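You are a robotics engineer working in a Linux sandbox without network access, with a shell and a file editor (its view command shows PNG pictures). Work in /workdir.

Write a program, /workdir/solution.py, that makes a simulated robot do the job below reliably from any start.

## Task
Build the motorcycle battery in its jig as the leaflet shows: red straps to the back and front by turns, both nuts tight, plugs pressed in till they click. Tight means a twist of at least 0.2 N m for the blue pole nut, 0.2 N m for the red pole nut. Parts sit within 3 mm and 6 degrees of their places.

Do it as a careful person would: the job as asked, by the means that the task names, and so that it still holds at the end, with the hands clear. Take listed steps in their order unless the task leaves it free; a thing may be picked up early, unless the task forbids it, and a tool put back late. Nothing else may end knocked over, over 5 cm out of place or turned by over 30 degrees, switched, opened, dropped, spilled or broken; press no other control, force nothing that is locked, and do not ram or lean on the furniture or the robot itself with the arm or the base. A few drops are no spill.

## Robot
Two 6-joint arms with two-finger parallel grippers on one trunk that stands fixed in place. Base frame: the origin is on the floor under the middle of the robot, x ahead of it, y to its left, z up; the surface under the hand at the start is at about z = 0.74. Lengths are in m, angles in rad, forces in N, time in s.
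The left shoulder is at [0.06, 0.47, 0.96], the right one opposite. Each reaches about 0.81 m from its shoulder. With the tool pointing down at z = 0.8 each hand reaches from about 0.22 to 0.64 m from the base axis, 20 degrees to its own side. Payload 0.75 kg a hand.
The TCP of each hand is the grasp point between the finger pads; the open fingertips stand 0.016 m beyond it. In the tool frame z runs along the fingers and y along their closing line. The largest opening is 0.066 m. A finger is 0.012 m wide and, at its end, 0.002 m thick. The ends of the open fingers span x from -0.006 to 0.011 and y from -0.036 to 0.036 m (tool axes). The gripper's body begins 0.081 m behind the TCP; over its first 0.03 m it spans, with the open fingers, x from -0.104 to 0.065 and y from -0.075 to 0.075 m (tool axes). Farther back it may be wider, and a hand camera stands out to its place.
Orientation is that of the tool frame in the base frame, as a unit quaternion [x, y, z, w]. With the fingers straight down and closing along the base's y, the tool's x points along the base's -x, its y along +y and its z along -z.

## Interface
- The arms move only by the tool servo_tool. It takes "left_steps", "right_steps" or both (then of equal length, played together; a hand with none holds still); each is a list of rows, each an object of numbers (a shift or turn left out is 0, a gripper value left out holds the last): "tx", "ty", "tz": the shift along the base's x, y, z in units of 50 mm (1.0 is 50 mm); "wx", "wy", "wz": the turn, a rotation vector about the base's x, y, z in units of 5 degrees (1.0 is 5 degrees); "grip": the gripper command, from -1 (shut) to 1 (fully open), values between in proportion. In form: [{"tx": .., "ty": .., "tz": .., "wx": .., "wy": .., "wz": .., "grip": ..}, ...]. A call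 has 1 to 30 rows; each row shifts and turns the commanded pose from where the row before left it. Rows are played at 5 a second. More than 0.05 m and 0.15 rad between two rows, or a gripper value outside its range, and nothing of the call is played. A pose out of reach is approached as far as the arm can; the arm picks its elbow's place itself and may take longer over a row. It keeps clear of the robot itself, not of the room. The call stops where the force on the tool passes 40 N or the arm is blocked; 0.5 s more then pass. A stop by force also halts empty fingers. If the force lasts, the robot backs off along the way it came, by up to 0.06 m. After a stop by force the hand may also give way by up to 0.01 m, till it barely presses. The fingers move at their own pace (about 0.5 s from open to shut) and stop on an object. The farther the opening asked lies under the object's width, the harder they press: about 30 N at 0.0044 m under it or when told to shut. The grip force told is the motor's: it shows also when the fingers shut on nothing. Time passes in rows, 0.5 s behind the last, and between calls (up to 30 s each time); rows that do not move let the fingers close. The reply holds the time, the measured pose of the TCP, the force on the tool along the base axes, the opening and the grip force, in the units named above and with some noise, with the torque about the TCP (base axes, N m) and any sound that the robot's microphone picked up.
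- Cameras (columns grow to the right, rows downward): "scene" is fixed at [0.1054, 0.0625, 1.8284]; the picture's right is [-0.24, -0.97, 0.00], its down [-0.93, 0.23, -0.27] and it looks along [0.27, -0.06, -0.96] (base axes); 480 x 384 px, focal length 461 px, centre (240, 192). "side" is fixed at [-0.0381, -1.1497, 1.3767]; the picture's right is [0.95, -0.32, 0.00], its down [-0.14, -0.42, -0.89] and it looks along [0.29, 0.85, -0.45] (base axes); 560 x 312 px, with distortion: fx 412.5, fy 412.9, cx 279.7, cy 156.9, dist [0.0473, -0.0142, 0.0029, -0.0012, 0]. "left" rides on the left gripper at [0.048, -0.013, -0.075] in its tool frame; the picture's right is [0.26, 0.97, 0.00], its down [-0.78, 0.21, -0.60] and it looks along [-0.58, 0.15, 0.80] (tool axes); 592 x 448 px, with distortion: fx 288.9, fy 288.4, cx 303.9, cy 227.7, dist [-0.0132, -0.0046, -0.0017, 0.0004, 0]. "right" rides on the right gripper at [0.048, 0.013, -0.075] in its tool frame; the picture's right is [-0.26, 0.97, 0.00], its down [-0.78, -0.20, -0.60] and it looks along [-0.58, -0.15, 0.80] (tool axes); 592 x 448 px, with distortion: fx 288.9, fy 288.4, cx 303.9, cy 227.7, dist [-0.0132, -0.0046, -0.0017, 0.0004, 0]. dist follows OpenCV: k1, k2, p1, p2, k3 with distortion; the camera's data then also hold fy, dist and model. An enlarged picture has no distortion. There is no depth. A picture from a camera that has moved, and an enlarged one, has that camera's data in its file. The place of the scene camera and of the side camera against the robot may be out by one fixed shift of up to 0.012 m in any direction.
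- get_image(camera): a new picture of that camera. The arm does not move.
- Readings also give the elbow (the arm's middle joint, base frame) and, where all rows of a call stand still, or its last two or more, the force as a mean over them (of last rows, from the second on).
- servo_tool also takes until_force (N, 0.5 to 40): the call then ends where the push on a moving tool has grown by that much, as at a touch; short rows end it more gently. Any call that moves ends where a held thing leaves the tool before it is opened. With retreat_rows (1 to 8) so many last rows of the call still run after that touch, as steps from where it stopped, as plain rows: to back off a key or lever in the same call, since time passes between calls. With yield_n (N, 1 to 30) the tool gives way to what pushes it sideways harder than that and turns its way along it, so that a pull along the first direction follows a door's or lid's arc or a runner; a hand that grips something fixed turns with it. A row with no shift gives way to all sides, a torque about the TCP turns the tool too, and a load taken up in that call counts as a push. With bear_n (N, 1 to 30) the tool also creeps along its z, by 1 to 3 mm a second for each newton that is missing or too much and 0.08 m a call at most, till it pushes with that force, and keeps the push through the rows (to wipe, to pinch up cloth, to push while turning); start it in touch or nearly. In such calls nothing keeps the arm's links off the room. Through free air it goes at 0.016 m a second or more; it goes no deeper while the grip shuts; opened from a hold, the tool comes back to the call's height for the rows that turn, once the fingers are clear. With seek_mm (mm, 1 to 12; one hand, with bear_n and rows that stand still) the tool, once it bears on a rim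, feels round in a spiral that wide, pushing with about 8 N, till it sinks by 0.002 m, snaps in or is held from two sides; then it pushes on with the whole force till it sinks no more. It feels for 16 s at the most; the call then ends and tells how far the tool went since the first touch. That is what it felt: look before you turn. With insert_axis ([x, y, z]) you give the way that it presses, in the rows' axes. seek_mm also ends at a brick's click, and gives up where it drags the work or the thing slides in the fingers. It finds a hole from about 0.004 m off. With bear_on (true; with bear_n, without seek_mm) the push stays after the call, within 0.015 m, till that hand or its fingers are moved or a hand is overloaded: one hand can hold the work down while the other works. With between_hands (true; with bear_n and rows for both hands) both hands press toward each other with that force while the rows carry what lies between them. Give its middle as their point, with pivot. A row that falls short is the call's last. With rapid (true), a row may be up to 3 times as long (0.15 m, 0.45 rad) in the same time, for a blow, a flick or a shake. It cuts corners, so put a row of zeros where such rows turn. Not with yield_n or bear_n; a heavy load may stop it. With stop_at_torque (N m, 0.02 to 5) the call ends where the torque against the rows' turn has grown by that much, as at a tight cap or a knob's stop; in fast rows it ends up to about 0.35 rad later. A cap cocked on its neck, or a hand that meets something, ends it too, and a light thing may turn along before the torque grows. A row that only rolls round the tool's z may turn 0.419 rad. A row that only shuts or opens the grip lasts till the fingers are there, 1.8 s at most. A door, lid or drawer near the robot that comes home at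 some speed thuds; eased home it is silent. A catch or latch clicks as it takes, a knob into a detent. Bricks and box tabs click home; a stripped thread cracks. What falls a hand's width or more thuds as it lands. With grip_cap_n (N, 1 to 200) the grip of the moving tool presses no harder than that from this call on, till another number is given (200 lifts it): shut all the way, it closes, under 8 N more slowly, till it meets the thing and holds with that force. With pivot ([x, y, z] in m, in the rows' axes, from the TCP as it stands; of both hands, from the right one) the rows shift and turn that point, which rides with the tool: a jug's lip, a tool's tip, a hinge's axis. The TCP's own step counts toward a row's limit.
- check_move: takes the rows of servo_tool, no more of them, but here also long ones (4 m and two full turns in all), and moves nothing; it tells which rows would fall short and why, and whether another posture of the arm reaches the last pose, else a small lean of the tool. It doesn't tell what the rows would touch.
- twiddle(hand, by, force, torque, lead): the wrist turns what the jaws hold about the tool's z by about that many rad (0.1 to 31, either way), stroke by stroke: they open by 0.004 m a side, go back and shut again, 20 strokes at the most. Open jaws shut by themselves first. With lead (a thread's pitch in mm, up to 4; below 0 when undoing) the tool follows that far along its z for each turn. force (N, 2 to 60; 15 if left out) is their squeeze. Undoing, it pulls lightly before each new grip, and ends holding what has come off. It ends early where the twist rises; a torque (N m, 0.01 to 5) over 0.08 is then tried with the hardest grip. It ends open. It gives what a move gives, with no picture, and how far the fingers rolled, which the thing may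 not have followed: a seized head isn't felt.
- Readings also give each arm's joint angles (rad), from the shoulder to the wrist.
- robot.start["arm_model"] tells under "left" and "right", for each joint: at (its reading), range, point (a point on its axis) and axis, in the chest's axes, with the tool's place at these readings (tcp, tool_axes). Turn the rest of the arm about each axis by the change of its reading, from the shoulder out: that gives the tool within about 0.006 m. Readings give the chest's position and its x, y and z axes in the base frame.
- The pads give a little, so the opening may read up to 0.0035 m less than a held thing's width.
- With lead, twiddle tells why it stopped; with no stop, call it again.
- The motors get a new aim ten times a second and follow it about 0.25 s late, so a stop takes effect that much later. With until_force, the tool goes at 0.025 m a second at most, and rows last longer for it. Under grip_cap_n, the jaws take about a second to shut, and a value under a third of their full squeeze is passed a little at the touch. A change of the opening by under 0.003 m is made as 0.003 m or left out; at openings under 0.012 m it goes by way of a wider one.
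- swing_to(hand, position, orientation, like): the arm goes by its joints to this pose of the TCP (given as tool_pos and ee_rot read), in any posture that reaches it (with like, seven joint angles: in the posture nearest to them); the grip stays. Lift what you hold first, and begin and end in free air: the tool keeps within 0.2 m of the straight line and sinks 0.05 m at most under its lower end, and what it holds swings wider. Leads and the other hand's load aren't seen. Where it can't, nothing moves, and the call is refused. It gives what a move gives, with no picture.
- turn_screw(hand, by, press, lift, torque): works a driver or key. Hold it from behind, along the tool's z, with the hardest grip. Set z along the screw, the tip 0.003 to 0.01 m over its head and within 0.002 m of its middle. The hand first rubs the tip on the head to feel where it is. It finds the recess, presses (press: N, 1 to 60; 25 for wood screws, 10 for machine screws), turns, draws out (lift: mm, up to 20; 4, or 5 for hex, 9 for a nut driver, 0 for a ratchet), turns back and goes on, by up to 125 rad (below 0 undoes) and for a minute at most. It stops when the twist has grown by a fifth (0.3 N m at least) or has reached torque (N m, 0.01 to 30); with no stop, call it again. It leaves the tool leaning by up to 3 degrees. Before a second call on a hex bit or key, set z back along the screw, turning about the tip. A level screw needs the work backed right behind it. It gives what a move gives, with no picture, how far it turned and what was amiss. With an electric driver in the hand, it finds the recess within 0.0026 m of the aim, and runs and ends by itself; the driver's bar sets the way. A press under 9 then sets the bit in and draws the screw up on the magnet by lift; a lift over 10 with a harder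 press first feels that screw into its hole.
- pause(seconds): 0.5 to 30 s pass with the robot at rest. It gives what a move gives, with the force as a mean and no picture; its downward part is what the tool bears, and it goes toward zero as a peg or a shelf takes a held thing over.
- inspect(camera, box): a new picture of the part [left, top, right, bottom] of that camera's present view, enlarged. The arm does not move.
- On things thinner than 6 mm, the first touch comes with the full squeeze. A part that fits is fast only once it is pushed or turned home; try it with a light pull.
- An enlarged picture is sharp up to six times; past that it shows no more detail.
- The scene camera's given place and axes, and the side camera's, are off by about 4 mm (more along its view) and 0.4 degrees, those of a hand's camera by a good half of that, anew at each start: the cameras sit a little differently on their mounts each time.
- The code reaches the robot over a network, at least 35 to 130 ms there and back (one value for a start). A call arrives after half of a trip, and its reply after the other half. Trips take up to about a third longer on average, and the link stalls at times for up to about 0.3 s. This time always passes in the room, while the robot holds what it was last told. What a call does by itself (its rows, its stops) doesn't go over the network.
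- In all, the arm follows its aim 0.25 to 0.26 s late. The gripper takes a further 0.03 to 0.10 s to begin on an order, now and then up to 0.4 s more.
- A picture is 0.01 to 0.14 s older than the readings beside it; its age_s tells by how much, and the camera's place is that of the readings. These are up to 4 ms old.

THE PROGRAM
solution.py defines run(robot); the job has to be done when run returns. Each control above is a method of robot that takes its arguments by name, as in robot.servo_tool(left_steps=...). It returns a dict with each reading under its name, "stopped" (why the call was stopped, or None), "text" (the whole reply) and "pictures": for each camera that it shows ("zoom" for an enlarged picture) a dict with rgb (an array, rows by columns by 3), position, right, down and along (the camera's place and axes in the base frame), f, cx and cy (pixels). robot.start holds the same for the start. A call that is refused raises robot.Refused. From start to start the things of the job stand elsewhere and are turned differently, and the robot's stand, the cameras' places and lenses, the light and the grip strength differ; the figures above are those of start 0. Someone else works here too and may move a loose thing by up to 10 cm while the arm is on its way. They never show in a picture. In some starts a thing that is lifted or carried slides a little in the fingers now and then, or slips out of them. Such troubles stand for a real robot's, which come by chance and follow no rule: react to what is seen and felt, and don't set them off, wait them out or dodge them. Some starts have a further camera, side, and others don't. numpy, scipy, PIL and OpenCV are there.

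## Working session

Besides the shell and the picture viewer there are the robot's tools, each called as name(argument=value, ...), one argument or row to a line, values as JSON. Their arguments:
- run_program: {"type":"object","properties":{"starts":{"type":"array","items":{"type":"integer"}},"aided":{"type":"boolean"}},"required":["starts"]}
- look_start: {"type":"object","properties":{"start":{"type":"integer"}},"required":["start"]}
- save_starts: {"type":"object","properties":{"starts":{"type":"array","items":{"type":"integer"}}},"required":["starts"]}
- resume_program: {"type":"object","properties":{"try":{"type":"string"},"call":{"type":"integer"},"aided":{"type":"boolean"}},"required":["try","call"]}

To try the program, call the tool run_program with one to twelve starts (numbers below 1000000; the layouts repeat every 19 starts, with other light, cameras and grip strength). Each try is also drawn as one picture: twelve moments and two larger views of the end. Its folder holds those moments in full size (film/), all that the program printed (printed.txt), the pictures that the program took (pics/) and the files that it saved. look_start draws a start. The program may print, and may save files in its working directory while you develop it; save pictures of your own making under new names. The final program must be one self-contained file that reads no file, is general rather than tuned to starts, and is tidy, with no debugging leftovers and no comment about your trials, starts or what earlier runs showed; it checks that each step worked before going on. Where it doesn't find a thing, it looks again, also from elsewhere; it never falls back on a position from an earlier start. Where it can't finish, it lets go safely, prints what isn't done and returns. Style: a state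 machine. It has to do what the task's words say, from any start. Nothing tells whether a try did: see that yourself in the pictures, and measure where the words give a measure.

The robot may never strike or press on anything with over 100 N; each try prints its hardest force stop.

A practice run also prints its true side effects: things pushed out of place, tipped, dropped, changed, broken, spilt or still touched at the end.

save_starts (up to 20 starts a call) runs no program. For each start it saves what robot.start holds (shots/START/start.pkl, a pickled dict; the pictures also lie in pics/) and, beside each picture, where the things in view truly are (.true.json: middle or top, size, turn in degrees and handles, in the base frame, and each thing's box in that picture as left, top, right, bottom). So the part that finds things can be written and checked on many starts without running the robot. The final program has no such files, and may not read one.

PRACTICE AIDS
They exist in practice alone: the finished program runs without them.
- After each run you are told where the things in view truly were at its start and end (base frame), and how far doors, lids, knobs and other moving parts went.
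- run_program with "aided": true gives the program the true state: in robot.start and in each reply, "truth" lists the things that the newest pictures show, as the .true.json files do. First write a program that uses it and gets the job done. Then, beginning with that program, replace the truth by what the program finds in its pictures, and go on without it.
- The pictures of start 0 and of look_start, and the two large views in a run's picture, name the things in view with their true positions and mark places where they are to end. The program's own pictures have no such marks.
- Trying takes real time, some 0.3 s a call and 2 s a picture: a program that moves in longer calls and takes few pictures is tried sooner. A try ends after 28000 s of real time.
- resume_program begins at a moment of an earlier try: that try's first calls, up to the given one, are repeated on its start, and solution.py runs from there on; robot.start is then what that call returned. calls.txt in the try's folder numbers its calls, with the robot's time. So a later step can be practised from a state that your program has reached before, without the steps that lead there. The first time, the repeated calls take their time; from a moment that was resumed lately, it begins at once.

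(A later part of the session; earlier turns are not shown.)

run_program(
  starts=[8],
  aided=true,
)

```text
start 8: the program ran to its end; ended at 1 s after 9 calls; force stops 0; side effects: none; picture: runs/002_start8/film.png
truly, at the start (base frame, m): minus end group middle [0.54, 0.402, 0.816], turned -90.0 degrees; small plate group middle [0.54, 0.51, 0.8], turned -90.0 degrees; small plate group middle [0.54, 0.33, 0.8], turned -90.0 degrees; small plate group middle [0.54, 0.438, 0.8], turned -90.0 degrees; small plate group middle [0.54, 0.366, 0.8], turned -90.0 degrees; plus end group middle [0.54, 0.474, 0.816], turned 90.0 degrees; small battery cover middle [0.674, -0.129, 0.758], turned 59.0 degrees; post seal middle [0.46, 0.131, 0.744], turned 81.0 degrees; terminal bush middle [0.585, -0.299, 0.744], turned -150.0 degrees; post seal middle [0.461, -0.02, 0.744], turned -92.0 degrees; terminal bush middle [0.656, 0.198, 0.744], turned -22.0 degrees; blue pole nut middle [0.465, -0.076, 0.747], turned -82.0 degrees; red pole nut middle [0.394, -0.116, 0.747], turned -107.0 degrees; filler plug middle [0.444, -0.213, 0.759], turned -90.0 degrees; filler plug middle [0.48, -0.213, 0.759], turned -90.0 degrees; filler plug middle [0.516, -0.213, 0.759], turned -90.0 degrees
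truly, at the end (base frame, m): minus end group middle [0.54, 0.402, 0.816], turned -90.0 degrees; small plate group middle [0.54, 0.51, 0.8], turned -90.0 degrees; small plate group middle [0.54, 0.33, 0.8], turned -90.0 degrees; small plate group middle [0.54, 0.438, 0.8], turned -90.0 degrees; small plate group middle [0.54, 0.366, 0.8], turned -90.0 degrees; plus end group middle [0.54, 0.474, 0.816], turned 90.0 degrees; small battery cover middle [0.674, -0.129, 0.758], turned 59.0 degrees; post seal middle [0.46, 0.131, 0.744], turned 81.0 degrees; terminal bush middle [0.585, -0.299, 0.744], turned -150.0 degrees; post seal middle [0.461, -0.02, 0.744], turned -92.0 degrees; terminal bush middle [0.656, 0.198, 0.744], turned -22.0 degrees; blue pole nut middle [0.465, -0.076, 0.747], turned -82.0 degrees; red pole nut middle [0.394, -0.116, 0.747], turned -107.0 degrees; filler plug middle [0.444, -0.213, 0.759], turned -90.0 degrees; filler plug middle [0.48, -0.213, 0.759], turned -90.0 degrees; filler plug middle [0.516, -0.213, 0.759], turned -90.0 degrees
sition': array([0.3609, 0.0749, 1.8497]), 'right': array([-0.091 , -0.9958,  0.    ]), 'down': array([-0.9916,  0.0906, -0.0923]), 'along': array([ 0.092 , -0.0084, -0.9957]), 'f': 2037.0, 'cx': 864.0, 'cy': 921.6, 'age_s': 0.128, 'rgb': (384, 480, 3)} None
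4.80 times; it has an f, cx and cy of its own
leafb {'position': array([0.3609, 0.0749, 1.8497]), 'right': array([-0.091 , -0.9958,  0.    ]), 'down': array([-0.9916,  0.0906, -0.0923]), 'along': array([ 0.092 , -0.0084, -0.9957]), 'f': 1851.8, 'cx': 392.7, 'cy': 837.8, 'age_s': 0.122, 'rgb': (384, 480, 3)} None
4.36 times; it has an f, cx and cy of its own
leafc {'position': array([0.3609, 0.0749, 1.8497]), 'right': array([-0.091 , -0.9958,  0.    ]), 'down': array([-0.9916,  0.0906, -0.0923]), 'along': array([ 0.092 , -0.0084, -0.9957]), 'f': 2263.3, 'cx': 826.7, 'cy': 829.3, 'age_s': 0.135, 'rgb': (384, 480, 3)} None
5.33 times; it has an f, cx and cy of its own
leafd {'position': array([0.3609, 0.0749, 1.8497]), 'right': array([-0.091 , -0.9958,  0.    ]), 'down': array([-0.9916,  0.0906, -0.0923]), 'along': array([ 0.092 , -0.0084, -0.9957]), 'f': 2263.3, 'cx': 400.0, 'cy': 829.3, 'age_s': 0.126, 'rgb': (384, 480, 3)} None
5.33 times; it has an f, cx and cy of its own
rack {'position': array([0.3609, 0.0749, 1.8497]), 'right': array([-0.091 , -0.9958,  0.    ]), 'down': array([-0.9916,  0.0906, -0.0923]), 'along': array([ 0.092 , -0.0084, -0.9957]), 'f': 1851.8, 'cx': 829.1, 'cy': 277.1, 'age_s': 0.109, 'rgb': (384, 480, 3)} None
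4.36 times; it has an f, cx and cy of its own
case {'position': array([0.3609, 0.0749, 1.8497]), 'right': array([-0.091 , -0.9958,  0.    ]), 'down': array([-0.9916,  0.0906, -0.0923]), 'along': array([ 0.092 , -0.0084, -0.9957]), 'f': 2144.2, 'cx': 378.9, 'cy': 366.3, 'age_s': 0.123, 'rgb': (384, 480, 3)} None
5.05 times; it has an f, cx and cy of its own
cover {'position': array([0.3609, 0.0749, 1.8497]), 'right': array([-0.091 , -0.9958,  0.    ]), 'down': array([-0.9916,  0.0906, -0.0923]), 'along': array([ 0.092 , -0.0084, -0.9957]), 'f': 2328.0, 'cx': -144.0, 'cy': 669.3, 'age_s': 0.116, 'rgb': (384, 480, 3)} None
5.49 times; it has an f, cx and cy of its own
tray {'position': array([0.3609, 0.0749, 1.8497]), 'right': array([-0.091 , -0.9958,  0.    ]), 'down': array([-0.9916,  0.0906, -0.0923]), 'along': array([ 0.092 , -0.0084, -0.9957]), 'f': 2037.0, 'cx': -240.0, 'cy': 249.6, 'age_s': 0.12, 'rgb': (384, 480, 3)} None
4.80 times; it has an f, cx and cy of its own
```

```bash
cd /workdir; ls -R runs/002_start8 | head -60; cat runs/002_start8/calls.txt; cat > /workdir/mont.py <<'E'
import sys
from PIL import Image, ImageDraw
out=sys.argv[1]; n=int(sys.argv[2]); fs=sys.argv[3:]
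ims=[Image.open(f).convert('RGB') for f in fs]
w=max(i.size[0] for i in ims); h=max(i.size[1] for i in ims)
W=Image.new('RGB',(w*n,h*((len(ims)+n-1)//n)))
for k,i in enumerate(ims):
    ImageDraw.Draw(i).text((3,3),fs[k].split('/')[-1],fill=(255,0,255))
    W.paste(i,((k%n)*w,(k//n)*h))
W.save(out)
E
cd runs/002_start8; python3 /workdir/mont.py /tmp/a.png 3 $(find . -name 'leaf*.png' | sort) $(find . -name rack.png) $(find . -name case.png) $(find . -name cover.png) $(find . -name tray.png)
```

```text
runs/002_start8:
calls.txt
case.png
cover.png
film
film.png
leaf.png
leafa.png
leafb.png
leafc.png
leafd.png
pics
printed.txt
rack.png
solution.py
tray.png

runs/002_start8/film:
00_0s.png
01_0s.png
02_0s.png
03_0s.png
04_0s.png
05_0s.png
06_1s.png
07_1s.png
08_1s.png
09_1s.png
10_1s.png
11_1s.png

runs/002_start8/pics:
000_left.json
000_left.png
000_right.json
000_right.png
000_scene.json
000_scene.png
000_side.json
000_side.png
001_zoom.json
001_zoom.png
002_zoom.json
002_zoom.png
003_zoom.json
003_zoom.png
004_zoom.json
004_zoom.png
005_zoom.json
005_zoom.png
006_zoom.json
006_zoom.png
007_zoom.json
007_zoom.png
008_zoom.json
008_zoom.png
009_zoom.json
009_zoom.png
1 0.1 s inspect
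2 0.2 s inspect
3 0.4 s inspect
4 0.6 s inspect
5 0.8 s inspect
6 0.9 s inspect
7 1.1 s inspect
8 1.2 s inspect
9 1.4 s inspect
```

View /tmp/a.png

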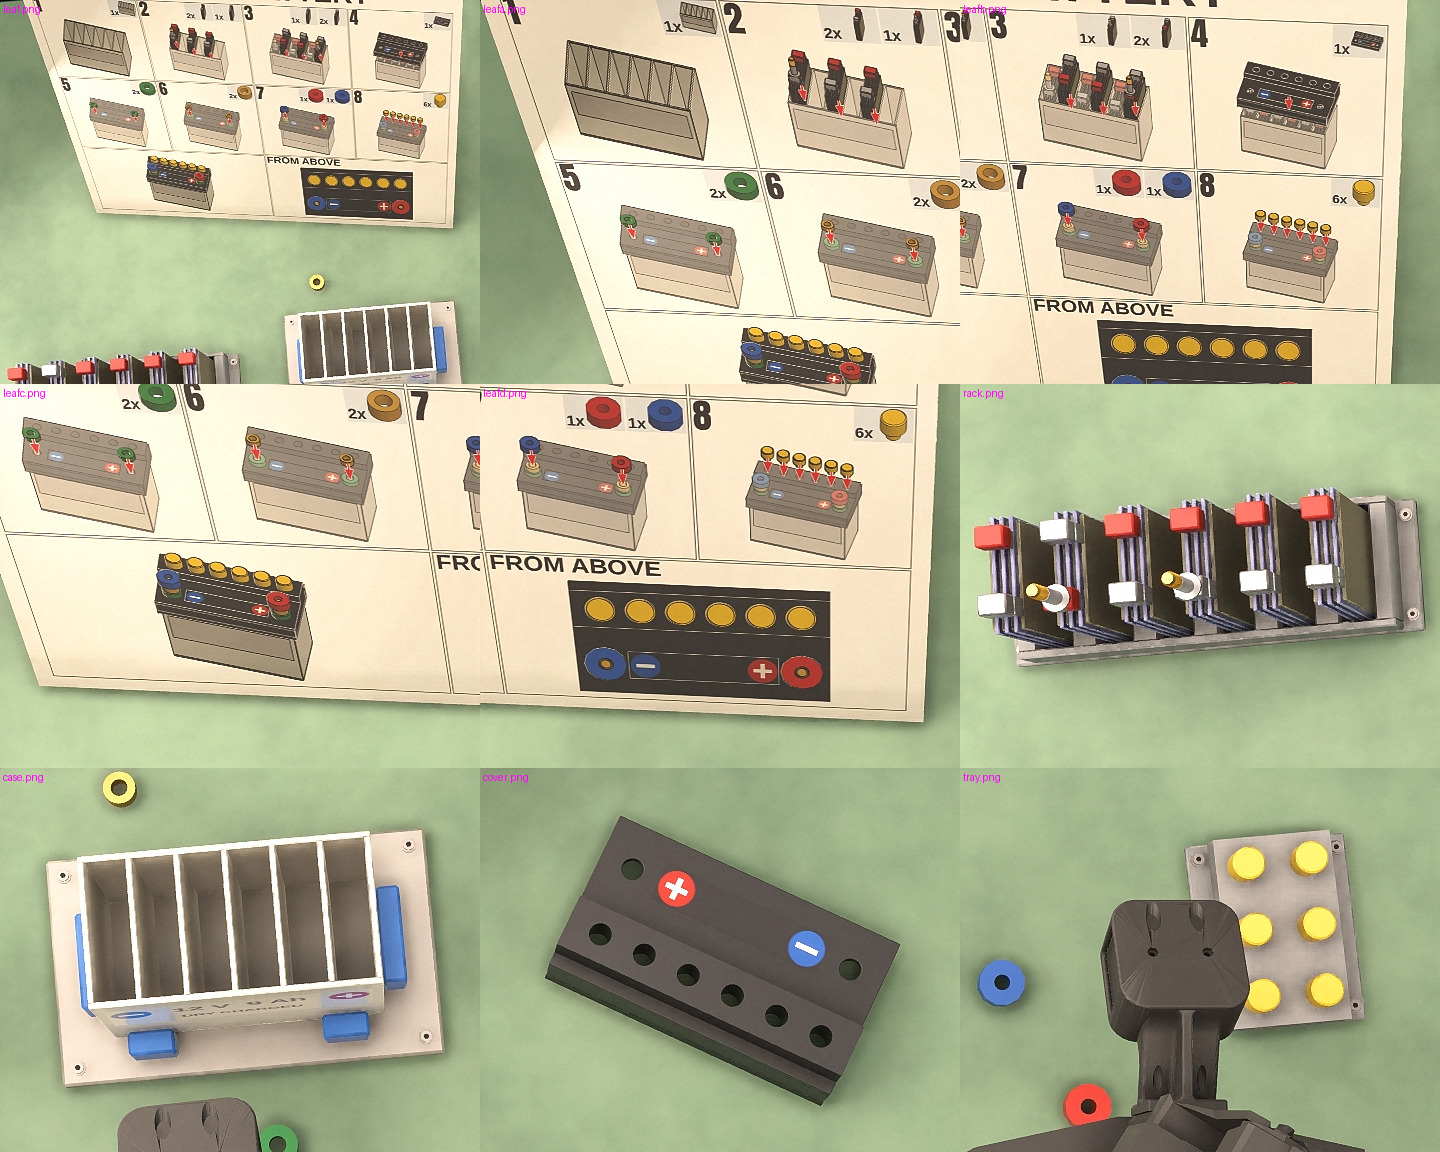

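View /workdir/runs/002_start8/film.png

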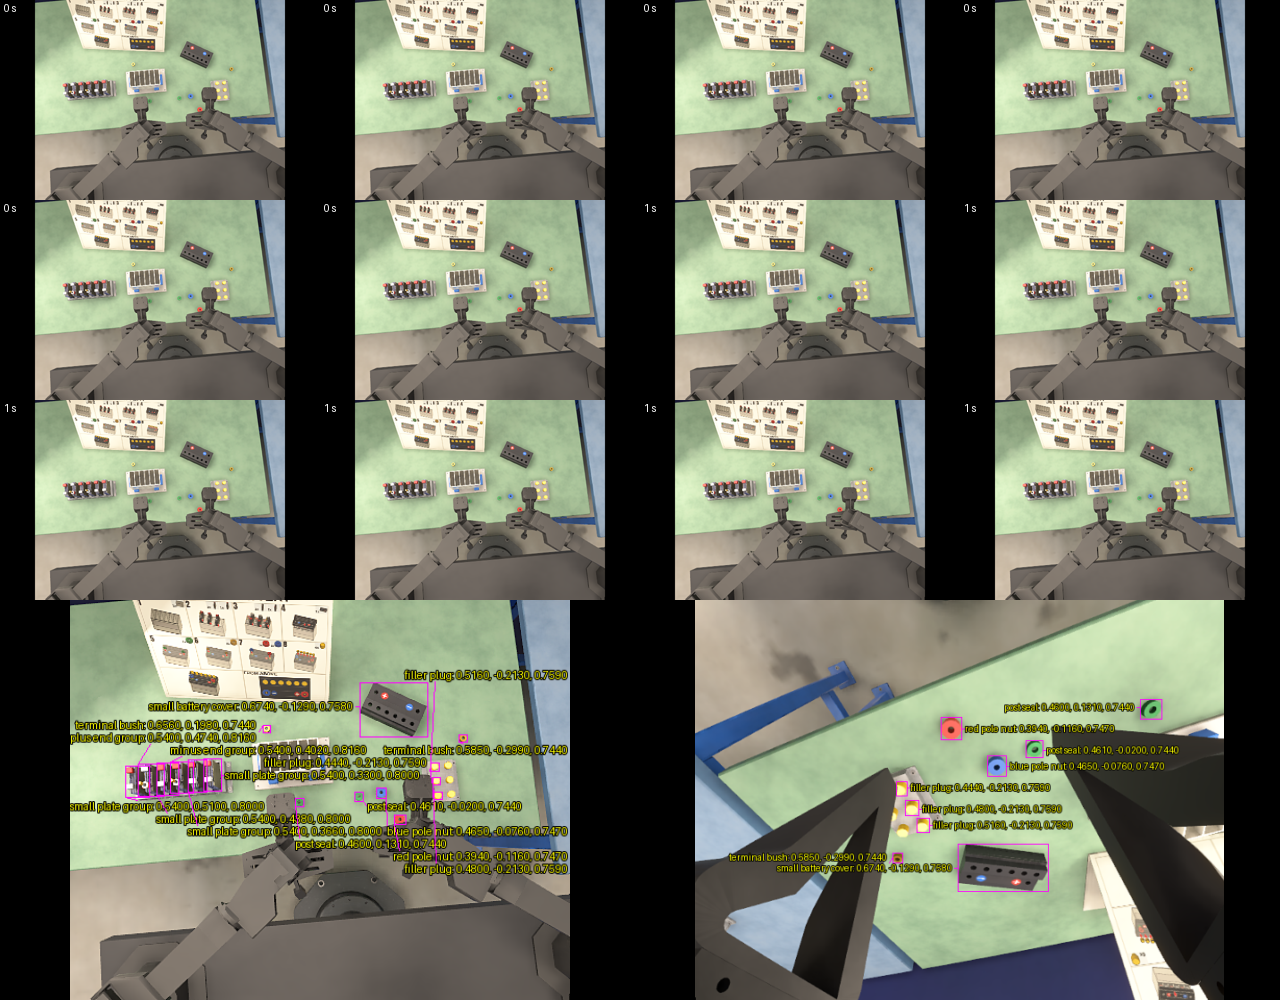

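```bash
cd /workdir; cat > /tmp/m.py <<'E'
import pickle,numpy as np
for s in range(19):
    d=pickle.load(open(f'shots/{s}/start.pkl','rb'))
    am=d['arm_model']
    print(s,'chest',d['chest position'],d['chest axes'][0],'L',am['left']['point'][1],'R',am['right']['point'][1],d['left_tool_pos'],d['right_tool_pos'], 'scene',d['pictures']['scene']['position'],d['pictures']['scene']['f'],d['pictures']['left']['f'],d['pictures']['left']['rgb'].shape, d['pictures']['side']['position'])
    for h in ('left','right'):
        p=d['pictures'][h]
        from scipy.spatial.transform import Rotation as R
        Rt=R.from_quat(d[h+'_ee_rot']).as_matrix()
        print('    ',h,np.round(Rt.T@(p['position']-d[h+'_tool_pos']),4),np.round(Rt.T@p['right'],3),np.round(Rt.T@p['along'],3),p['f'],p['fy'],p['cx'],p['cy'],p['dist'])
E
python3 /tmp/m.py
```

```text
0 chest [-0.0001, 0.0, 0.9599] [1.0, 0.0, 0.0] L [0.06, 0.47, 0.0] R [0.06, -0.47, 0.0] [0.2814, 0.0621, 1.0548] [0.3209, -0.1463, 1.0574] scene [0.1054 0.0625 1.8284] 461.0 288.9 (448, 592, 3) [-0.0381 -1.1497  1.3767]
     left [ 0.0476 -0.0135 -0.075 ] [ 0.256  0.966 -0.   ] [-0.576  0.153  0.803] 288.9 288.4 303.9 227.7 [-0.0132 -0.0046 -0.0017  0.0004  0.    ]
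     right [ 0.0477  0.0132 -0.0752] [-0.257  0.967  0.001] [-0.576 -0.153  0.803] 288.9 288.4 303.9 227.7 [-0.0132 -0.0046 -0.0017  0.0004  0.    ]
1 chest [-0.0, 0.0001, 0.96] [1.0, -0.0004, 0.0] L [0.06, 0.47, 0.0] R [0.06, -0.47, 0.0] [0.3045, 0.1807, 1.0907] [0.2819, -0.0594, 1.0494] scene [0.1003 0.8293 1.4417] 466.1 288.9 (448, 592, 3) [-0.3657 -0.4655  1.2809]
     left [ 0.0472 -0.012  -0.0752] [ 0.257  0.966 -0.   ] [-0.576  0.153  0.803] 288.9 288.4 303.9 227.7 [-0.0132 -0.0046 -0.0017  0.0004  0.    ]
     right [ 0.0475  0.012  -0.0753] [-0.258  0.966  0.001] [-0.575 -0.154  0.803] 288.9 288.4 303.9 227.7 [-0.0132 -0.0046 -0.0017  0.0004  0.    ]
2 chest [-0.0001, 0.0001, 0.9599] [1.0, 0.0, 0.0] L [0.06, 0.47, 0.0] R [0.06, -0.47, 0.0] [0.4154, 0.2859, 1.0452] [0.3517, -0.0166, 0.9936] scene [ 0.3184 -0.0292  1.7985] 394.0 288.9 (448, 592, 3) [ 0.2808 -0.7548  1.1497]
     left [ 0.0478 -0.012  -0.0749] [0.256 0.967 0.   ] [-0.577  0.153  0.802] 288.9 288.4 303.9 227.7 [-0.0132 -0.0046 -0.0017  0.0004  0.    ]
     right [ 0.0472  0.0124 -0.0751] [-0.257  0.967 -0.001] [-0.577 -0.152  0.803] 288.9 288.4 303.9 227.7 [-0.0132 -0.0046 -0.0017  0.0004  0.    ]
3 chest [0.0001, -0.0001, 0.96] [1.0, 0.0, 0.0] L [0.06, 0.47, 0.0] R [0.06, -0.47, 0.0] [0.3338, 0.1138, 0.9953] [0.3963, -0.2503, 1.0464] scene [-0.275  -0.8033  1.7221] 527.5 288.9 (448, 592, 3) [ 0.0671 -0.8852  1.1355]
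     left [ 0.0485 -0.0126 -0.0751] [0.256 0.967 0.   ] [-0.575  0.152  0.804] 288.9 288.4 303.9 227.7 [-0.0132 -0.0046 -0.0017  0.0004  0.    ]
     right [ 0.0473  0.0128 -0.0752] [-0.257  0.966  0.001] [-0.576 -0.154  0.803] 288.9 288.4 303.9 227.7 [-0.0132 -0.0046 -0.0017  0.0004  0.    ]
4 chest [0.0, -0.0001, 0.96] [1.0, -0.0004, 0.0] L [0.06, 0.47, 0.0] R [0.06, -0.47, 0.0] [0.3077, 0.3292, 1.0695] [0.3522, -0.0204, 0.9934] scene [0.4705 0.1876 1.8028] 470.5 288.9 (448, 592, 3) [-0.175  -0.4367  1.1618]
     left [ 0.0469 -0.0127 -0.0755] [ 0.256  0.967 -0.002] [-0.575  0.154  0.803] 288.9 288.4 303.9 227.7 [-0.0132 -0.0046 -0.0017  0.0004  0.    ]
     right [ 0.0483  0.0123 -0.0752] [-0.256  0.967 -0.001] [-0.576 -0.152  0.803] 288.9 288.4 303.9 227.7 [-0.0132 -0.0046 -0.0017  0.0004  0.    ]
5 chest [-0.0001, -0.0001, 0.9601] [1.0, 0.0, 0.0] L [0.06, 0.47, 0.0] R [0.06, -0.47, 0.0] [0.365, 0.2032, 1.0407] [0.341, -0.0876, 0.9953] scene [ 0.2302 -0.1249  1.8345] 423.2 288.9 (448, 592, 3) [0.0435 0.8154 1.2811]
     left [ 0.048  -0.0118 -0.0752] [0.255 0.967 0.001] [-0.576  0.152  0.803] 288.9 288.4 303.9 227.7 [-0.0132 -0.0046 -0.0017  0.0004  0.    ]
     right [ 0.0469  0.0125 -0.0754] [-0.256  0.967  0.001] [-0.575 -0.154  0.803] 288.9 288.4 303.9 227.7 [-0.0132 -0.0046 -0.0017  0.0004  0.    ]
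6 chest [-0.0002, 0.0001, 0.9601] [1.0, -0.0004, 0.0] L [0.06, 0.47, 0.0] R [0.06, -0.47, 0.0] [0.3692, 0.1959, 1.0368] [0.3312, -0.1193, 1.0267] scene [-0.0253  0.0067  1.7567] 405.4 288.9 (448, 592, 3) [ 0.012  -1.0439  1.3482]
     left [ 0.0485 -0.0119 -0.0752] [ 0.256  0.967 -0.   ] [-0.576  0.152  0.803] 288.9 288.4 303.9 227.7 [-0.0132 -0.0046 -0.0017  0.0004  0.    ]
     right [ 0.0469  0.0129 -0.0752] [-0.257  0.966  0.001] [-0.577 -0.154  0.802] 288.9 288.4 303.9 227.7 [-0.0132 -0.0046 -0.0017  0.0004  0.    ]
7 chest [-0.0001, 0.0, 0.9598] [1.0, 0.0, 0.0] L [0.06, 0.47, 0.0] R [0.06, -0.47, 0.0] [0.344, 0.237, 1.0406] [0.34, -0.0906, 0.9947] scene [0.6032 0.0709 2.1529] 527.5 288.9 (448, 592, 3) [0.1023 0.8862 1.2789]
     left [ 0.0469 -0.0138 -0.0752] [ 0.256  0.967 -0.002] [-0.575  0.154  0.804] 288.9 288.4 303.9 227.7 [-0.0132 -0.0046 -0.0017  0.0004  0.    ]
     right [ 0.0486  0.0129 -0.0752] [-0.255  0.967  0.001] [-0.575 -0.153  0.804] 288.9 288.4 303.9 227.7 [-0.0132 -0.0046 -0.0017  0.0004  0.    ]
8 chest [-0.0, -0.0001, 0.96] [1.0, 0.0, 0.0] L [0.06, 0.47, 0.0] R [0.06, -0.47, 0.0] [0.324, 0.1408, 1.0197] [0.3424, -0.0814, 0.9945] scene [0.3609 0.0749 1.8497] 424.4 288.9 (448, 592, 3) [-0.2474 -0.4266  1.1973]
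     left [ 0.0469 -0.0123 -0.075 ] [ 0.257  0.966 -0.   ] [-0.578  0.154  0.802] 288.9 288.4 303.9 227.7 [-0.0132 -0.0046 -0.0017  0.0004  0.    ]
     right [ 0.0477  0.0117 -0.0755] [-0.255  0.967 -0.001] [-0.577 -0.152  0.802] 288.9 288.4 303.9 227.7 [-0.0132 -0.0046 -0.0017  0.0004  0.    ]
9 chest [0.0001, -0.0001, 0.9599] [1.0, 0.0, 0.0] L [0.06, 0.47, 0.0] R [0.06, -0.47, 0.0] [0.3333, 0.1162, 1.0293] [0.3342, -0.1122, 0.9952] scene [0.7168 0.1021 1.788 ] 477.1 288.9 (448, 592, 3) [ 0.0545 -1.1232  1.2035]
     left [ 0.048  -0.0119 -0.0751] [0.256 0.967 0.   ] [-0.576  0.152  0.803] 288.9 288.4 303.9 227.7 [-0.0132 -0.0046 -0.0017  0.0004  0.    ]
     right [ 0.0468  0.0124 -0.0753] [-0.257  0.966  0.002] [-0.574 -0.155  0.804] 288.9 288.4 303.9 227.7 [-0.0132 -0.0046 -0.0017  0.0004  0.    ]
10 chest [-0.0002, -0.0001, 0.9601] [1.0, -0.0004, 0.0] L [0.06, 0.47, 0.0] R [0.06, -0.47, 0.0] [0.293, 0.1982, 1.0971] [0.2857, -0.0381, 1.043] scene [0.1215 0.8684 1.4164] 469.9 288.9 (448, 592, 3) [ 0.2504 -0.7991  1.2495]
     left [ 0.0473 -0.0118 -0.0749] [ 0.256  0.967 -0.002] [-0.577  0.154  0.802] 288.9 288.4 303.9 227.7 [-0.0132 -0.0046 -0.0017  0.0004  0.    ]
     right [ 0.0476  0.012  -0.0754] [-0.257  0.967 -0.   ] [-0.577 -0.153  0.802] 288.9 288.4 303.9 227.7 [-0.0132 -0.0046 -0.0017  0.0004  0.    ]
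11 chest [0.0, 0.0, 0.9602] [1.0, -0.0004, 0.0] L [0.06, 0.47, 0.0] R [0.06, -0.47, 0.0] [0.2662, 0.1131, 1.0841] [0.2994, -0.1877, 1.0972] scene [0.7394 0.0591 1.7807] 435.3 288.9 (448, 592, 3) [ 0.0141 -0.7586  1.2096]
     left [ 0.0475 -0.0136 -0.0754] [ 0.257  0.966 -0.001] [-0.577  0.155  0.802] 288.9 288.4 303.9 227.7 [-0.0132 -0.0046 -0.0017  0.0004  0.    ]
     right [ 0.0483  0.0129 -0.0751] [-0.255  0.967 -0.001] [-0.578 -0.151  0.802] 288.9 288.4 303.9 227.7 [-0.0132 -0.0046 -0.0017  0.0004  0.    ]
12 chest [0.0, -0.0001, 0.9601] [1.0, 0.0, 0.0] L [0.06, 0.47, 0.0] R [0.06, -0.47, 0.0] [0.3755, 0.1808, 0.9958] [0.3211, -0.1453, 1.0497] scene [0.1679 0.5045 1.6649] 467.5 288.9 (448, 592, 3) [0.1237 0.8462 1.1643]
     left [ 0.048  -0.0137 -0.075 ] [ 0.257  0.966 -0.   ] [-0.575  0.153  0.803] 288.9 288.4 303.9 227.7 [-0.0132 -0.0046 -0.0017  0.0004  0.    ]
     right [ 0.048   0.0132 -0.0754] [-0.257  0.966  0.002] [-0.576 -0.154  0.803] 288.9 288.4 303.9 227.7 [-0.0132 -0.0046 -0.0017  0.0004  0.    ]
13 chest [0.0001, -0.0001, 0.9601] [1.0, -0.0004, 0.0] L [0.06, 0.47, 0.0] R [0.06, -0.47, 0.0] [0.3324, 0.1188, 1.0402] [0.3083, -0.1715, 1.0788] scene [0.5843 0.0753 1.7935] 455.0 288.9 (448, 592, 3) [0.0983 0.8058 1.1751]
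     left [ 0.0468 -0.0127 -0.0749] [0.256 0.967 0.001] [-0.577  0.152  0.802] 288.9 288.4 303.9 227.7 [-0.0132 -0.0046 -0.0017  0.0004  0.    ]
     right [ 0.0485  0.0123 -0.0751] [-0.257  0.966 -0.   ] [-0.578 -0.154  0.802] 288.9 288.4 303.9 227.7 [-0.0132 -0.0046 -0.0017  0.0004  0.    ]
14 chest [0.0002, -0.0, 0.9599] [1.0, -0.0004, 0.0] L [0.06, 0.47, 0.0] R [0.06, -0.47, 0.0] [0.4133, 0.2662, 1.0167] [0.3415, -0.0849, 1.0291] scene [ 0.7301 -0.0936  1.7915] 400.2 288.9 (448, 592, 3) [ 0.4491 -0.76    1.3032]
     left [ 0.0486 -0.013  -0.0752] [0.255 0.967 0.001] [-0.577  0.152  0.803] 288.9 288.4 303.9 227.7 [-0.0132 -0.0046 -0.0017  0.0004  0.    ]
     right [ 0.0473  0.0131 -0.0753] [-0.256  0.967  0.001] [-0.576 -0.154  0.803] 288.9 288.4 303.9 227.7 [-0.0132 -0.0046 -0.0017  0.0004  0.    ]
15 chest [0.0001, -0.0, 0.96] [1.0, -0.0004, 0.0] L [0.06, 0.47, 0.0] R [0.06, -0.47, 0.0] [0.3521, 0.0173, 0.9942] [0.4032, -0.3155, 1.0576] scene [-0.0531 -0.1451  2.1126] 527.5 288.9 (448, 592, 3) [0.1626 0.7304 1.2916]
     left [ 0.0474 -0.0131 -0.0748] [0.256 0.967 0.001] [-0.577  0.152  0.803] 288.9 288.4 303.9 227.7 [-0.0132 -0.0046 -0.0017  0.0004  0.    ]
     right [ 0.0484  0.0129 -0.075 ] [-0.256  0.967 -0.001] [-0.578 -0.152  0.802] 288.9 288.4 303.9 227.7 [-0.0132 -0.0046 -0.0017  0.0004  0.    ]
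16 chest [0.0001, 0.0, 0.9601] [1.0, -0.0004, 0.0] L [0.06, 0.47, 0.0] R [0.06, -0.47, 0.0] [0.3254, 0.1381, 1.0579] [0.3236, -0.1402, 0.9954] scene [ 0.13   -0.4521  2.1325] 527.5 288.9 (448, 592, 3) [0.0269 0.7927 1.2856]
     left [ 0.0471 -0.0121 -0.0753] [ 0.256  0.967 -0.001] [-0.577  0.153  0.802] 288.9 288.4 303.9 227.7 [-0.0132 -0.0046 -0.0017  0.0004  0.    ]
     right [ 0.048   0.0124 -0.0754] [-0.257  0.966 -0.001] [-0.577 -0.152  0.803] 288.9 288.4 303.9 227.7 [-0.0132 -0.0046 -0.0017  0.0004  0.    ]
17 chest [-0.0, -0.0001, 0.96] [1.0, -0.0004, 0.0] L [0.06, 0.47, 0.0] R [0.06, -0.47, 0.0] [0.3553, 0.2201, 1.0596] [0.3389, -0.0957, 0.9952] scene [0.7259 0.0185 1.7581] 454.8 288.9 (448, 592, 3) [-0.2126 -0.4278  1.1099]
     left [ 0.0485 -0.0122 -0.0752] [ 0.256  0.967 -0.   ] [-0.577  0.153  0.803] 288.9 288.4 303.9 227.7 [-0.0132 -0.0046 -0.0017  0.0004  0.    ]
     right [ 0.0471  0.0126 -0.0752] [-0.256  0.967  0.001] [-0.575 -0.153  0.804] 288.9 288.4 303.9 227.7 [-0.0132 -0.0046 -0.0017  0.0004  0.    ]
18 chest [-0.0001, 0.0, 0.9598] [1.0, -0.0004, 0.0] L [0.06, 0.47, 0.0] R [0.06, -0.47, 0.0] [0.3316, 0.1206, 1.0175] [0.4135, -0.2175, 0.9958] scene [-0.125  -0.3694  1.5236] 435.2 288.9 (448, 592, 3) [0.0519 0.8327 1.2584]
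     left [ 0.0486 -0.0127 -0.0749] [0.256 0.967 0.001] [-0.577  0.152  0.803] 288.9 288.4 303.9 227.7 [-0.0132 -0.0046 -0.0017  0.0004  0.    ]
     right [ 0.0476  0.0132 -0.0753] [-0.257  0.967  0.   ] [-0.577 -0.153  0.802] 288.9 288.4 303.9 227.7 [-0.0132 -0.0046 -0.0017  0.0004  0.    ]
```

look_start(
  start=16,
)

```text
time_s: 0.0
left_tool_pos: [0.3254, 0.1381, 1.0579]
left_ee_rot: [0.002, 1.0, 0.005, -0.004]
left_contact_force: [0.0, 0.7, 0.1]
left_torque: [-0.01, -0.01, 0.02]
left_opening: 0.066
left_gripper_force: 0.0
left_joint angles: [0.895, 0.236, 0.0, 1.267, 0.0, 1.651, 0.892]
left_elbow: [0.14, 0.37, 1.2378]
right_tool_pos: [0.3236, -0.1402, 0.9954]
right_ee_rot: [-0.002, 1.0, -0.007, -0.005]
right_contact_force: [-0.5, 0.5, -0.3]
right_torque: [0.0, 0.01, -0.03]
right_opening: 0.066
right_gripper_force: 0.0
right_joint angles: [0.897, 0.239, 0.0, 1.473, 0.0, 1.447, 0.892]
right_elbow: [0.1401, -0.3691, 1.237]
chest position: [0.0001, 0.0, 0.9601]
chest axes: [[1.0, -0.0004, 0.0], [0.0004, 1.0, 0.0], [0.0, 0.0, 1.0]]
pictures: runs/003_start16/pics/000_scene.png, runs/003_start16/pics/000_right.png, runs/003_start16/pics/000_left.png, runs/003_start16/pics/000_side.png
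```

```bash
cd /workdir; python3 mont.py /tmp/a.png 2 runs/003_start16/pics/*.png; cat shots/16/pics/000_scene.true.json | python3 -c "
import json,sys
for t in json.load(sys.stdin)['things']: print(t)"; python3 -c "
import pickle
d=pickle.load(open('shots/16/start.pkl','rb'))
print(d['arm_model'])"
```

```text
{'name': 'minus end group', 'centre': [0.49, 0.302, 0.816], 'size': [0.018, 0.066, 0.141], 'yaw': -90.0, 'tilt': 0, 'foot_top_z': [0.746, 0.887], 'box': [179, 97, 201, 122]}
{'name': 'small plate group', 'centre': [0.49, 0.41, 0.8], 'size': [0.018, 0.066, 0.108], 'yaw': -90.0, 'tilt': 0, 'foot_top_z': [0.746, 0.854], 'box': [158, 67, 180, 93]}
{'name': 'small plate group', 'centre': [0.49, 0.23, 0.8], 'size': [0.018, 0.066, 0.108], 'yaw': -90.0, 'tilt': 0, 'foot_top_z': [0.746, 0.854], 'box': [193, 110, 215, 140]}
{'name': 'small plate group', 'centre': [0.49, 0.338, 0.8], 'size': [0.018, 0.066, 0.108], 'yaw': -90.0, 'tilt': 0, 'foot_top_z': [0.746, 0.854], 'box': [173, 100, 181, 114]}
{'name': 'small plate group', 'centre': [0.49, 0.266, 0.8], 'size': [0.018, 0.066, 0.108], 'yaw': -90.0, 'tilt': 0, 'foot_top_z': [0.746, 0.854], 'box': [186, 101, 208, 131]}
{'name': 'plus end group', 'centre': [0.49, 0.374, 0.816], 'size': [0.018, 0.066, 0.141], 'yaw': 90.0, 'tilt': 0, 'foot_top_z': [0.746, 0.887], 'box': [165, 75, 182, 94]}
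{'name': 'small battery cover', 'centre': [0.621, -0.268, 0.758], 'size': [0.148, 0.081, 0.036], 'yaw': -39.0, 'tilt': 0, 'foot_top_z': [0.74, 0.776], 'box': [320, 223, 377, 257]}
{'name': 'post seal', 'centre': [0.329, -0.329, 0.744], 'size': [0.021, 0.021, 0.008], 'yaw': 55.0, 'tilt': 0, 'foot_top_z': [0.74, 0.748], 'box': [272, 318, 280, 327]}
{'name': 'terminal bush', 'centre': [0.316, -0.223, 0.744], 'size': [0.017, 0.017, 0.009], 'yaw': 68.0, 'tilt': 0, 'foot_top_z': [0.74, 0.749], 'box': [244, 289, 251, 296]}
{'name': 'post seal', 'centre': [0.626, -0.423, 0.744], 'size': [0.021, 0.021, 0.008], 'yaw': 2.0, 'tilt': 0, 'foot_top_z': [0.74, 0.748], 'box': [382, 281, 391, 289]}
{'name': 'terminal bush', 'centre': [0.627, -0.054, 0.744], 'size': [0.017, 0.017, 0.009], 'yaw': -59.0, 'tilt': 0, 'foot_top_z': [0.74, 0.749], 'box': [298, 178, 304, 185]}
{'name': 'blue pole nut', 'centre': [0.463, -0.185, 0.747], 'size': [0.025, 0.025, 0.015], 'yaw': -40.0, 'tilt': 0, 'foot_top_z': [0.74, 0.755], 'box': [279, 244, 288, 254]}
{'name': 'red pole nut', 'centre': [0.536, -0.143, 0.747], 'size': [0.025, 0.025, 0.015], 'yaw': -82.0, 'tilt': 0, 'foot_top_z': [0.74, 0.755], 'box': [290, 218, 300, 227]}
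{'name': 'filler plug', 'centre': [0.394, -0.313, 0.759], 'size': [0.018, 0.018, 0.024], 'yaw': -90.0, 'tilt': 0, 'foot_top_z': [0.747, 0.771], 'box': [289, 297, 296, 305]}
{'name': 'filler plug', 'centre': [0.43, -0.313, 0.759], 'size': [0.018, 0.018, 0.024], 'yaw': -90.0, 'tilt': 0, 'foot_top_z': [0.747, 0.771], 'box': [300, 289, 307, 297]}
{'name': 'filler plug', 'centre': [0.358, -0.224, 0.749], 'size': [0.018, 0.018, 0.024], 'yaw': 12.0, 'tilt': 90, 'foot_top_z': [0.74, 0.758], 'box': [256, 279, 264, 289]}
{'left': {'at': [0.89605, 0.23649, 0.0, 1.26746, 0.00052, 1.65091, 0.89186], 'range': [[-3.05433, 3.05433], [-1.81514, 1.22173], [0.0, 0.0], [0.03491, 3.10669], [-3.05433, 3.05433], [-1.8326, 2.19911], [-3.05433, 3.05433]], 'point': [[0.06, 0.47, -0.0481], [0.06, 0.47, 0.0], [0.06, 0.47, 0.0], [0.1401, 0.3699, 0.2777], [0.2647, 0.2141, 0.2911], [0.327, 0.1362, 0.2978], [0.3261, 0.1372, 0.193]], 'axis': [[0.0, 0.0, -1.0], [0.7809, 0.6247, 0.0], [0.0, 0.0, 0.0], [0.7809, 0.6247, 0.0], [-0.6233, 0.7791, -0.0668], [0.7809, 0.6246, -0.0005], [0.0087, -0.0101, 0.9999]], 'slides': [False, False, False, False, False, False, False], 'tcp': [0.3254, 0.1382, 0.098], 'tool_axes': [[-1.0, 0.0034, 0.0079], [0.0035, 0.9999, 0.01], [-0.0079, 0.0101, -0.9999]]}, 'right': {'at': [0.89727, 0.23859, 0.0, 1.47306, 0.00017, 1.44705, 0.89274], 'range': [[-3.05433, 3.05433], [-1.81514, 1.22173], [0.0, 0.0], [0.03491, 3.10669], [-3.05433, 3.05433], [-1.8326, 2.19911], [-3.05433, 3.05433]], 'point': [[0.06, -0.47, -0.048], [0.06, -0.47, 0.0], [0.06, -0.47, 0.0], [0.1403, -0.3694, 0.2774], [0.2638, -0.2146, 0.2494], [0.3256, -0.1372, 0.2353], [0.3245, -0.1386, 0.1306]], 'axis': [[0.0, 0.0, 1.0], [-0.7816, 0.6238, 0.0], [0.0, 0.0, 0.0], [-0.7816, 0.6238, 0.0], [0.6176, 0.7739, -0.1404], [-0.7816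, 0.6238, 0.0002], [-0.0108, -0.0132, -0.9999]], 'slides': [False, False, False, False, False, False, False], 'tcp': [0.3235, -0.1398, 0.0356], 'tool_axes': [[-0.9999, -0.0037, 0.01], [-0.0038, 0.9999, -0.0132], [-0.01, -0.0132, -0.9999]]}}
```

View /tmp/a.png

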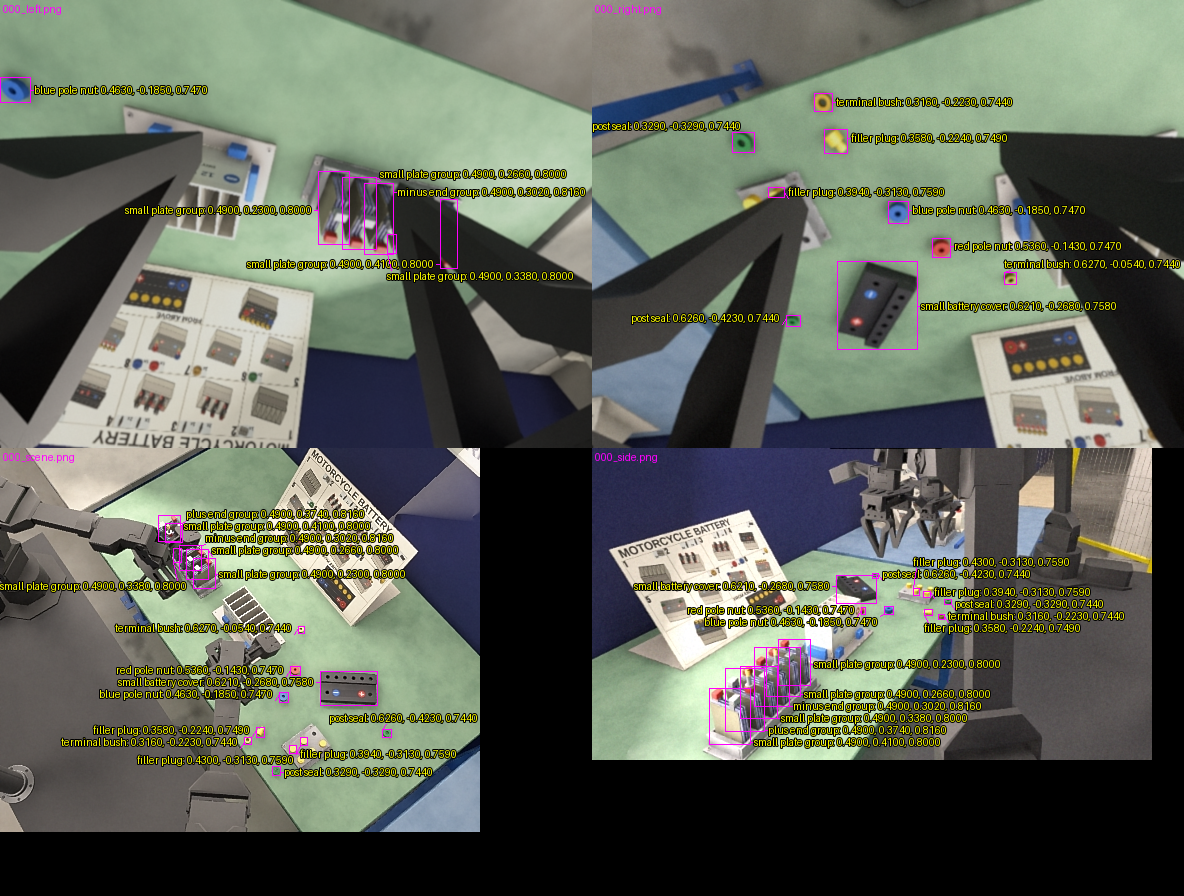

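```bash
cd /workdir; cat > solution.py <<'E'
import numpy as np, time, pickle
from scipy.spatial.transform import Rotation as Rot
def run(robot):
    st={'r':robot.start}
    def pose(h,r=None):
        r=r or st['r']
        return np.array(r[h+'_tool_pos']), Rot.from_quat(r[h+'_ee_rot'])
    def rows(d,w,n=None,grip=None):
        n=n or max(1,int(np.ceil(max(np.linalg.norm(d)/0.03,np.linalg.norm(w)/0.12))))
        a=np.array(d)/n/0.05; b=np.degrees(w)/n/5
        r=dict(tx=float(a[0]),ty=float(a[1]),tz=float(a[2]),wx=float(b[0]),wy=float(b[1]),wz=float(b[2]))
        if grip is not None: r['grip']=grip
        return [dict(r) for _ in range(n)]
    def mv(h,d,w=(0,0,0),**k):
        p0,R0=pose(h); t=time.time()
        r=robot.servo_tool(**{h+'_steps':rows(d,np.array(w,float),k.pop('n',None),k.pop('grip',None))},**k); st['r']=r
        p1,R1=pose(h)
        print(h,'cmd',np.round(d,4),np.round(np.degrees(w),1),'got',np.round(p1-p0,4),np.round(np.degrees((R1*R0.inv()).as_rotvec()),2),'at',p1,'F',r[h+'_contact_force'],r['stopped'],'pics',list(r.get('pictures',{})),'t',r['time_s'],'real %.2f'%(time.time()-t))
        return r
    r=mv('left',[0.05,0,0]); print(r['text']); print(r.keys())
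    for i in range(3): mv('left',[0,0,0])
    for i in range(4): mv('left',[0.001,0,0])
    for i in range(4): mv('left',[-0.001,0,0])
    for i in range(4): mv('left',[0,0.002,0])
    for i in range(4): mv('left',[0,-0.002,0])
    for i in range(4): mv('left',[0,0,-0.002])
    for i in range(4): mv('left',[0,0,0.002])
    mv('left',[0.03,-0.04,-0.13])
    t=time.time(); r=robot.get_image(camera='left'); print(time.time()-t, r.keys(), r['text'])
    t=time.time(); r=robot.inspect(camera='left',box=[150,50,450,280]); print(time.time()-t, r.keys(), r['text'])
    mv('left',[0,0,0],grip=0.0)
    robot.get_image(camera='left')
    mv('left',[0,0,0],grip=-1.0)
    robot.get_image(camera='left')
    mv('left',[0,0.3,0.01],grip=1.0)
    robot.get_image(camera='left')
    print(robot.check_move(right_steps=rows([0.3,0.3,-0.1],np.zeros(3),1))['text'])
    print(robot.pause(seconds=1)['text'])
    print([a for a in dir(robot) if not a.startswith('_')])
E
```

```text
(no output)
```

run_program(
  starts=[0],
  aided=true,
)

```text
start 0: the program ran to its end; ended at 31 s after 39 calls; force stops 0; side effects: none; picture: runs/004_start0/film.png
truly, at the start (base frame, m): minus end group middle [0.39, 0.302, 0.816], turned -90.0 degrees; small plate group middle [0.39, 0.41, 0.8], turned -90.0 degrees; small plate group middle [0.39, 0.23, 0.8], turned -90.0 degrees; small plate group middle [0.39, 0.338, 0.8], turned -90.0 degrees; small plate group middle [0.39, 0.266, 0.8], turned -90.0 degrees; plus end group middle [0.39, 0.374, 0.816], turned 90.0 degrees; small battery cover middle [0.424, -0.155, 0.758], turned -174.0 degrees; post seal middle [0.257, 0.112, 0.744], turned -129.0 degrees; terminal bush middle [0.246, -0.205, 0.744], turned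 84.0 degrees; post seal middle [0.337, -0.44, 0.744], turned 69.0 degrees; terminal bush middle [0.519, 0.029, 0.744], turned -179.0 degrees; blue pole nut middle [0.377, -0.248, 0.747], turned 30.0 degrees; red pole nut middle [0.306, -0.234, 0.747], turned -73.0 degrees; filler plug middle [0.294, -0.313, 0.759], turned -90.0 degrees; filler plug middle [0.33, -0.313, 0.759], turned -90.0 degrees; filler plug middle [0.366, -0.313, 0.759], turned -90.0 degrees
truly, at the end (base frame, m): minus end group middle [0.39, 0.302, 0.816], turned -90.0 degrees; small plate group middle [0.39, 0.41, 0.8], turned -90.0 degrees; small plate group middle [0.39, 0.23, 0.8], turned -90.0 degrees; small plate group middle [0.39, 0.338, 0.8], turned -90.0 degrees; small plate group middle [0.39, 0.266, 0.8], turned -90.0 degrees; plus end group middle [0.39, 0.374, 0.816], turned 90.0 degrees; small battery cover middle [0.424, -0.155, 0.758], turned -174.0 degrees; post seal middle [0.257, 0.112, 0.744], turned -129.0 degrees; terminal bush middle [0.246, -0.205, 0.744], turned 84.0 degrees; post seal middle [0.337, -0.44, 0.744], turned 69.0 degrees; terminal bush middle [0.519, 0.029, 0.744], turned -179.0 degrees; blue pole nut middle [0.377, -0.248, 0.747], turned 30.0 degrees; red pole nut middle [0.306, -0.234, 0.747], turned -73.0 degrees; filler plug middle [0.294, -0.313, 0.759], turned -90.0 degrees; filler plug middle [0.33, -0.313, 0.759], turned -90.0 degrees; filler plug middle [0.366, -0.313, 0.759], turned -90.0 degrees
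0.35
left cmd [0.    0.    0.002] [0. 0. 0.] got [-0.0001  0.0001 -0.0001] [0.   0.11 0.  ] at [0.3322 0.0621 1.046 ] F [0.1, 0.5, -0.6] None pics [] t 20.0 real 0.36
left cmd [0.    0.    0.002] [0. 0. 0.] got [-0.0006  0.0007  0.0026] [ 0.11 -0.   -0.  ] at [0.3316 0.0628 1.0486] F [-1.7, 3.8, -1.1] None pics [] t 20.8 real 0.35
left cmd [0.    0.    0.002] [0. 0. 0.] got [-0.0003  0.0004  0.0004] [0.12 0.11 0.11] at [0.3313 0.0632 1.049 ] F [-1.7, 2.5, -1.8] None pics [] t 21.6 real 0.37
left cmd [0.    0.    0.002] [0. 0. 0.] got [0.     0.0002 0.0036] [-0.12 -0.11 -0.11] at [0.3313 0.0634 1.0526] F [-1.1, 2.8, -1.9] None pics [] t 22.4 real 0.35
left cmd [ 0.03 -0.04 -0.13] [0. 0. 0.] got [ 0.0261 -0.0382 -0.1242] [-0.46 -0.23  0.  ] at [0.3574 0.0252 0.9284] F [-0.3, 0.5, 0.1] None pics [] t 24.0 real 0.83
0.7542848587036133 dict_keys(['stopped', 'text', 'taken', 'truth', 'pictures']) taken
0.7292513847351074 dict_keys(['stopped', 'text', '1.94 times; it has an f, cx and cy of its own', 'truth', 'pictures']) 1.94 times; it has an f, cx and cy of its own
left cmd [0 0 0] [0. 0. 0.] got [-0.0001  0.     -0.0043] [ 0.34  0.23 -0.  ] at [0.3573 0.0252 0.9241] F [-1.3, 3.2, -0.4] None pics [] t 25.1 real 0.38
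left cmd [0 0 0] [0. 0. 0.] got [ 0.0005 -0.0007  0.    ] [-0.34 -0.23  0.  ] at [0.3578 0.0245 0.9241] F [0.3, -1.5, 0.3] None pics [] t 26.2 real 0.39
left cmd [0.   0.3  0.01] [0. 0. 0.] got [0.0015 0.2955 0.0108] [0.12 0.92 0.23] at [0.3593 0.32   0.9349] F [2.4, -1.7, -0.7] None pics [] t 29.1 real 1.68
right hand would fall short: row 1 (row 1: the arm is stretched; short by 0.304 m and 0.0 rad; no clear posture reaches the last pose from here)
time_s: 30.9
left_tool_pos: [0.3588, 0.3203, 0.9344]
left_ee_rot: [0.0, 1.0, 0.005, -0.012]
left_contact_force: [2.6, -0.4, 0.6]
left_mean force: [2.5, -0.95, 0.01]
left_torque: [0.05, 0.04, -0.01]
left_opening: 0.0655
left_gripper_force: 0.0
left_joint angles: [0.464, 0.024, 0.0, 1.976, 0.002, 1.169, 0.463]
left_elbow: [0.12, 0.4402, 1.2591]
right_tool_pos: [0.3206, -0.1466, 1.0569]
right_ee_rot: [-0.002, 1.0, -0.005, -0.003]
right_contact_force: [-0.8, -0.7, 0.0]
right_mean force: [0.06, -0.02, 0.08]
right_torque: [-0.06, 0.0, 0.02]
right_opening: 0.0659
right_gripper_force: 0.1
right_joint angles: [0.892, 0.202, 0.0, 1.319, 0.0, 1.634, 0.887]
right_elbow: [0.1341, -0.378, 1.242]
chest position: [-0.0001, 0.0, 0.9599]
chest axes: [[1.0, 0.0, 0.0], [0.0, 1.0, 0.0], [0.0, 0.0, 1.0]]
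['Refused', 'start']
```

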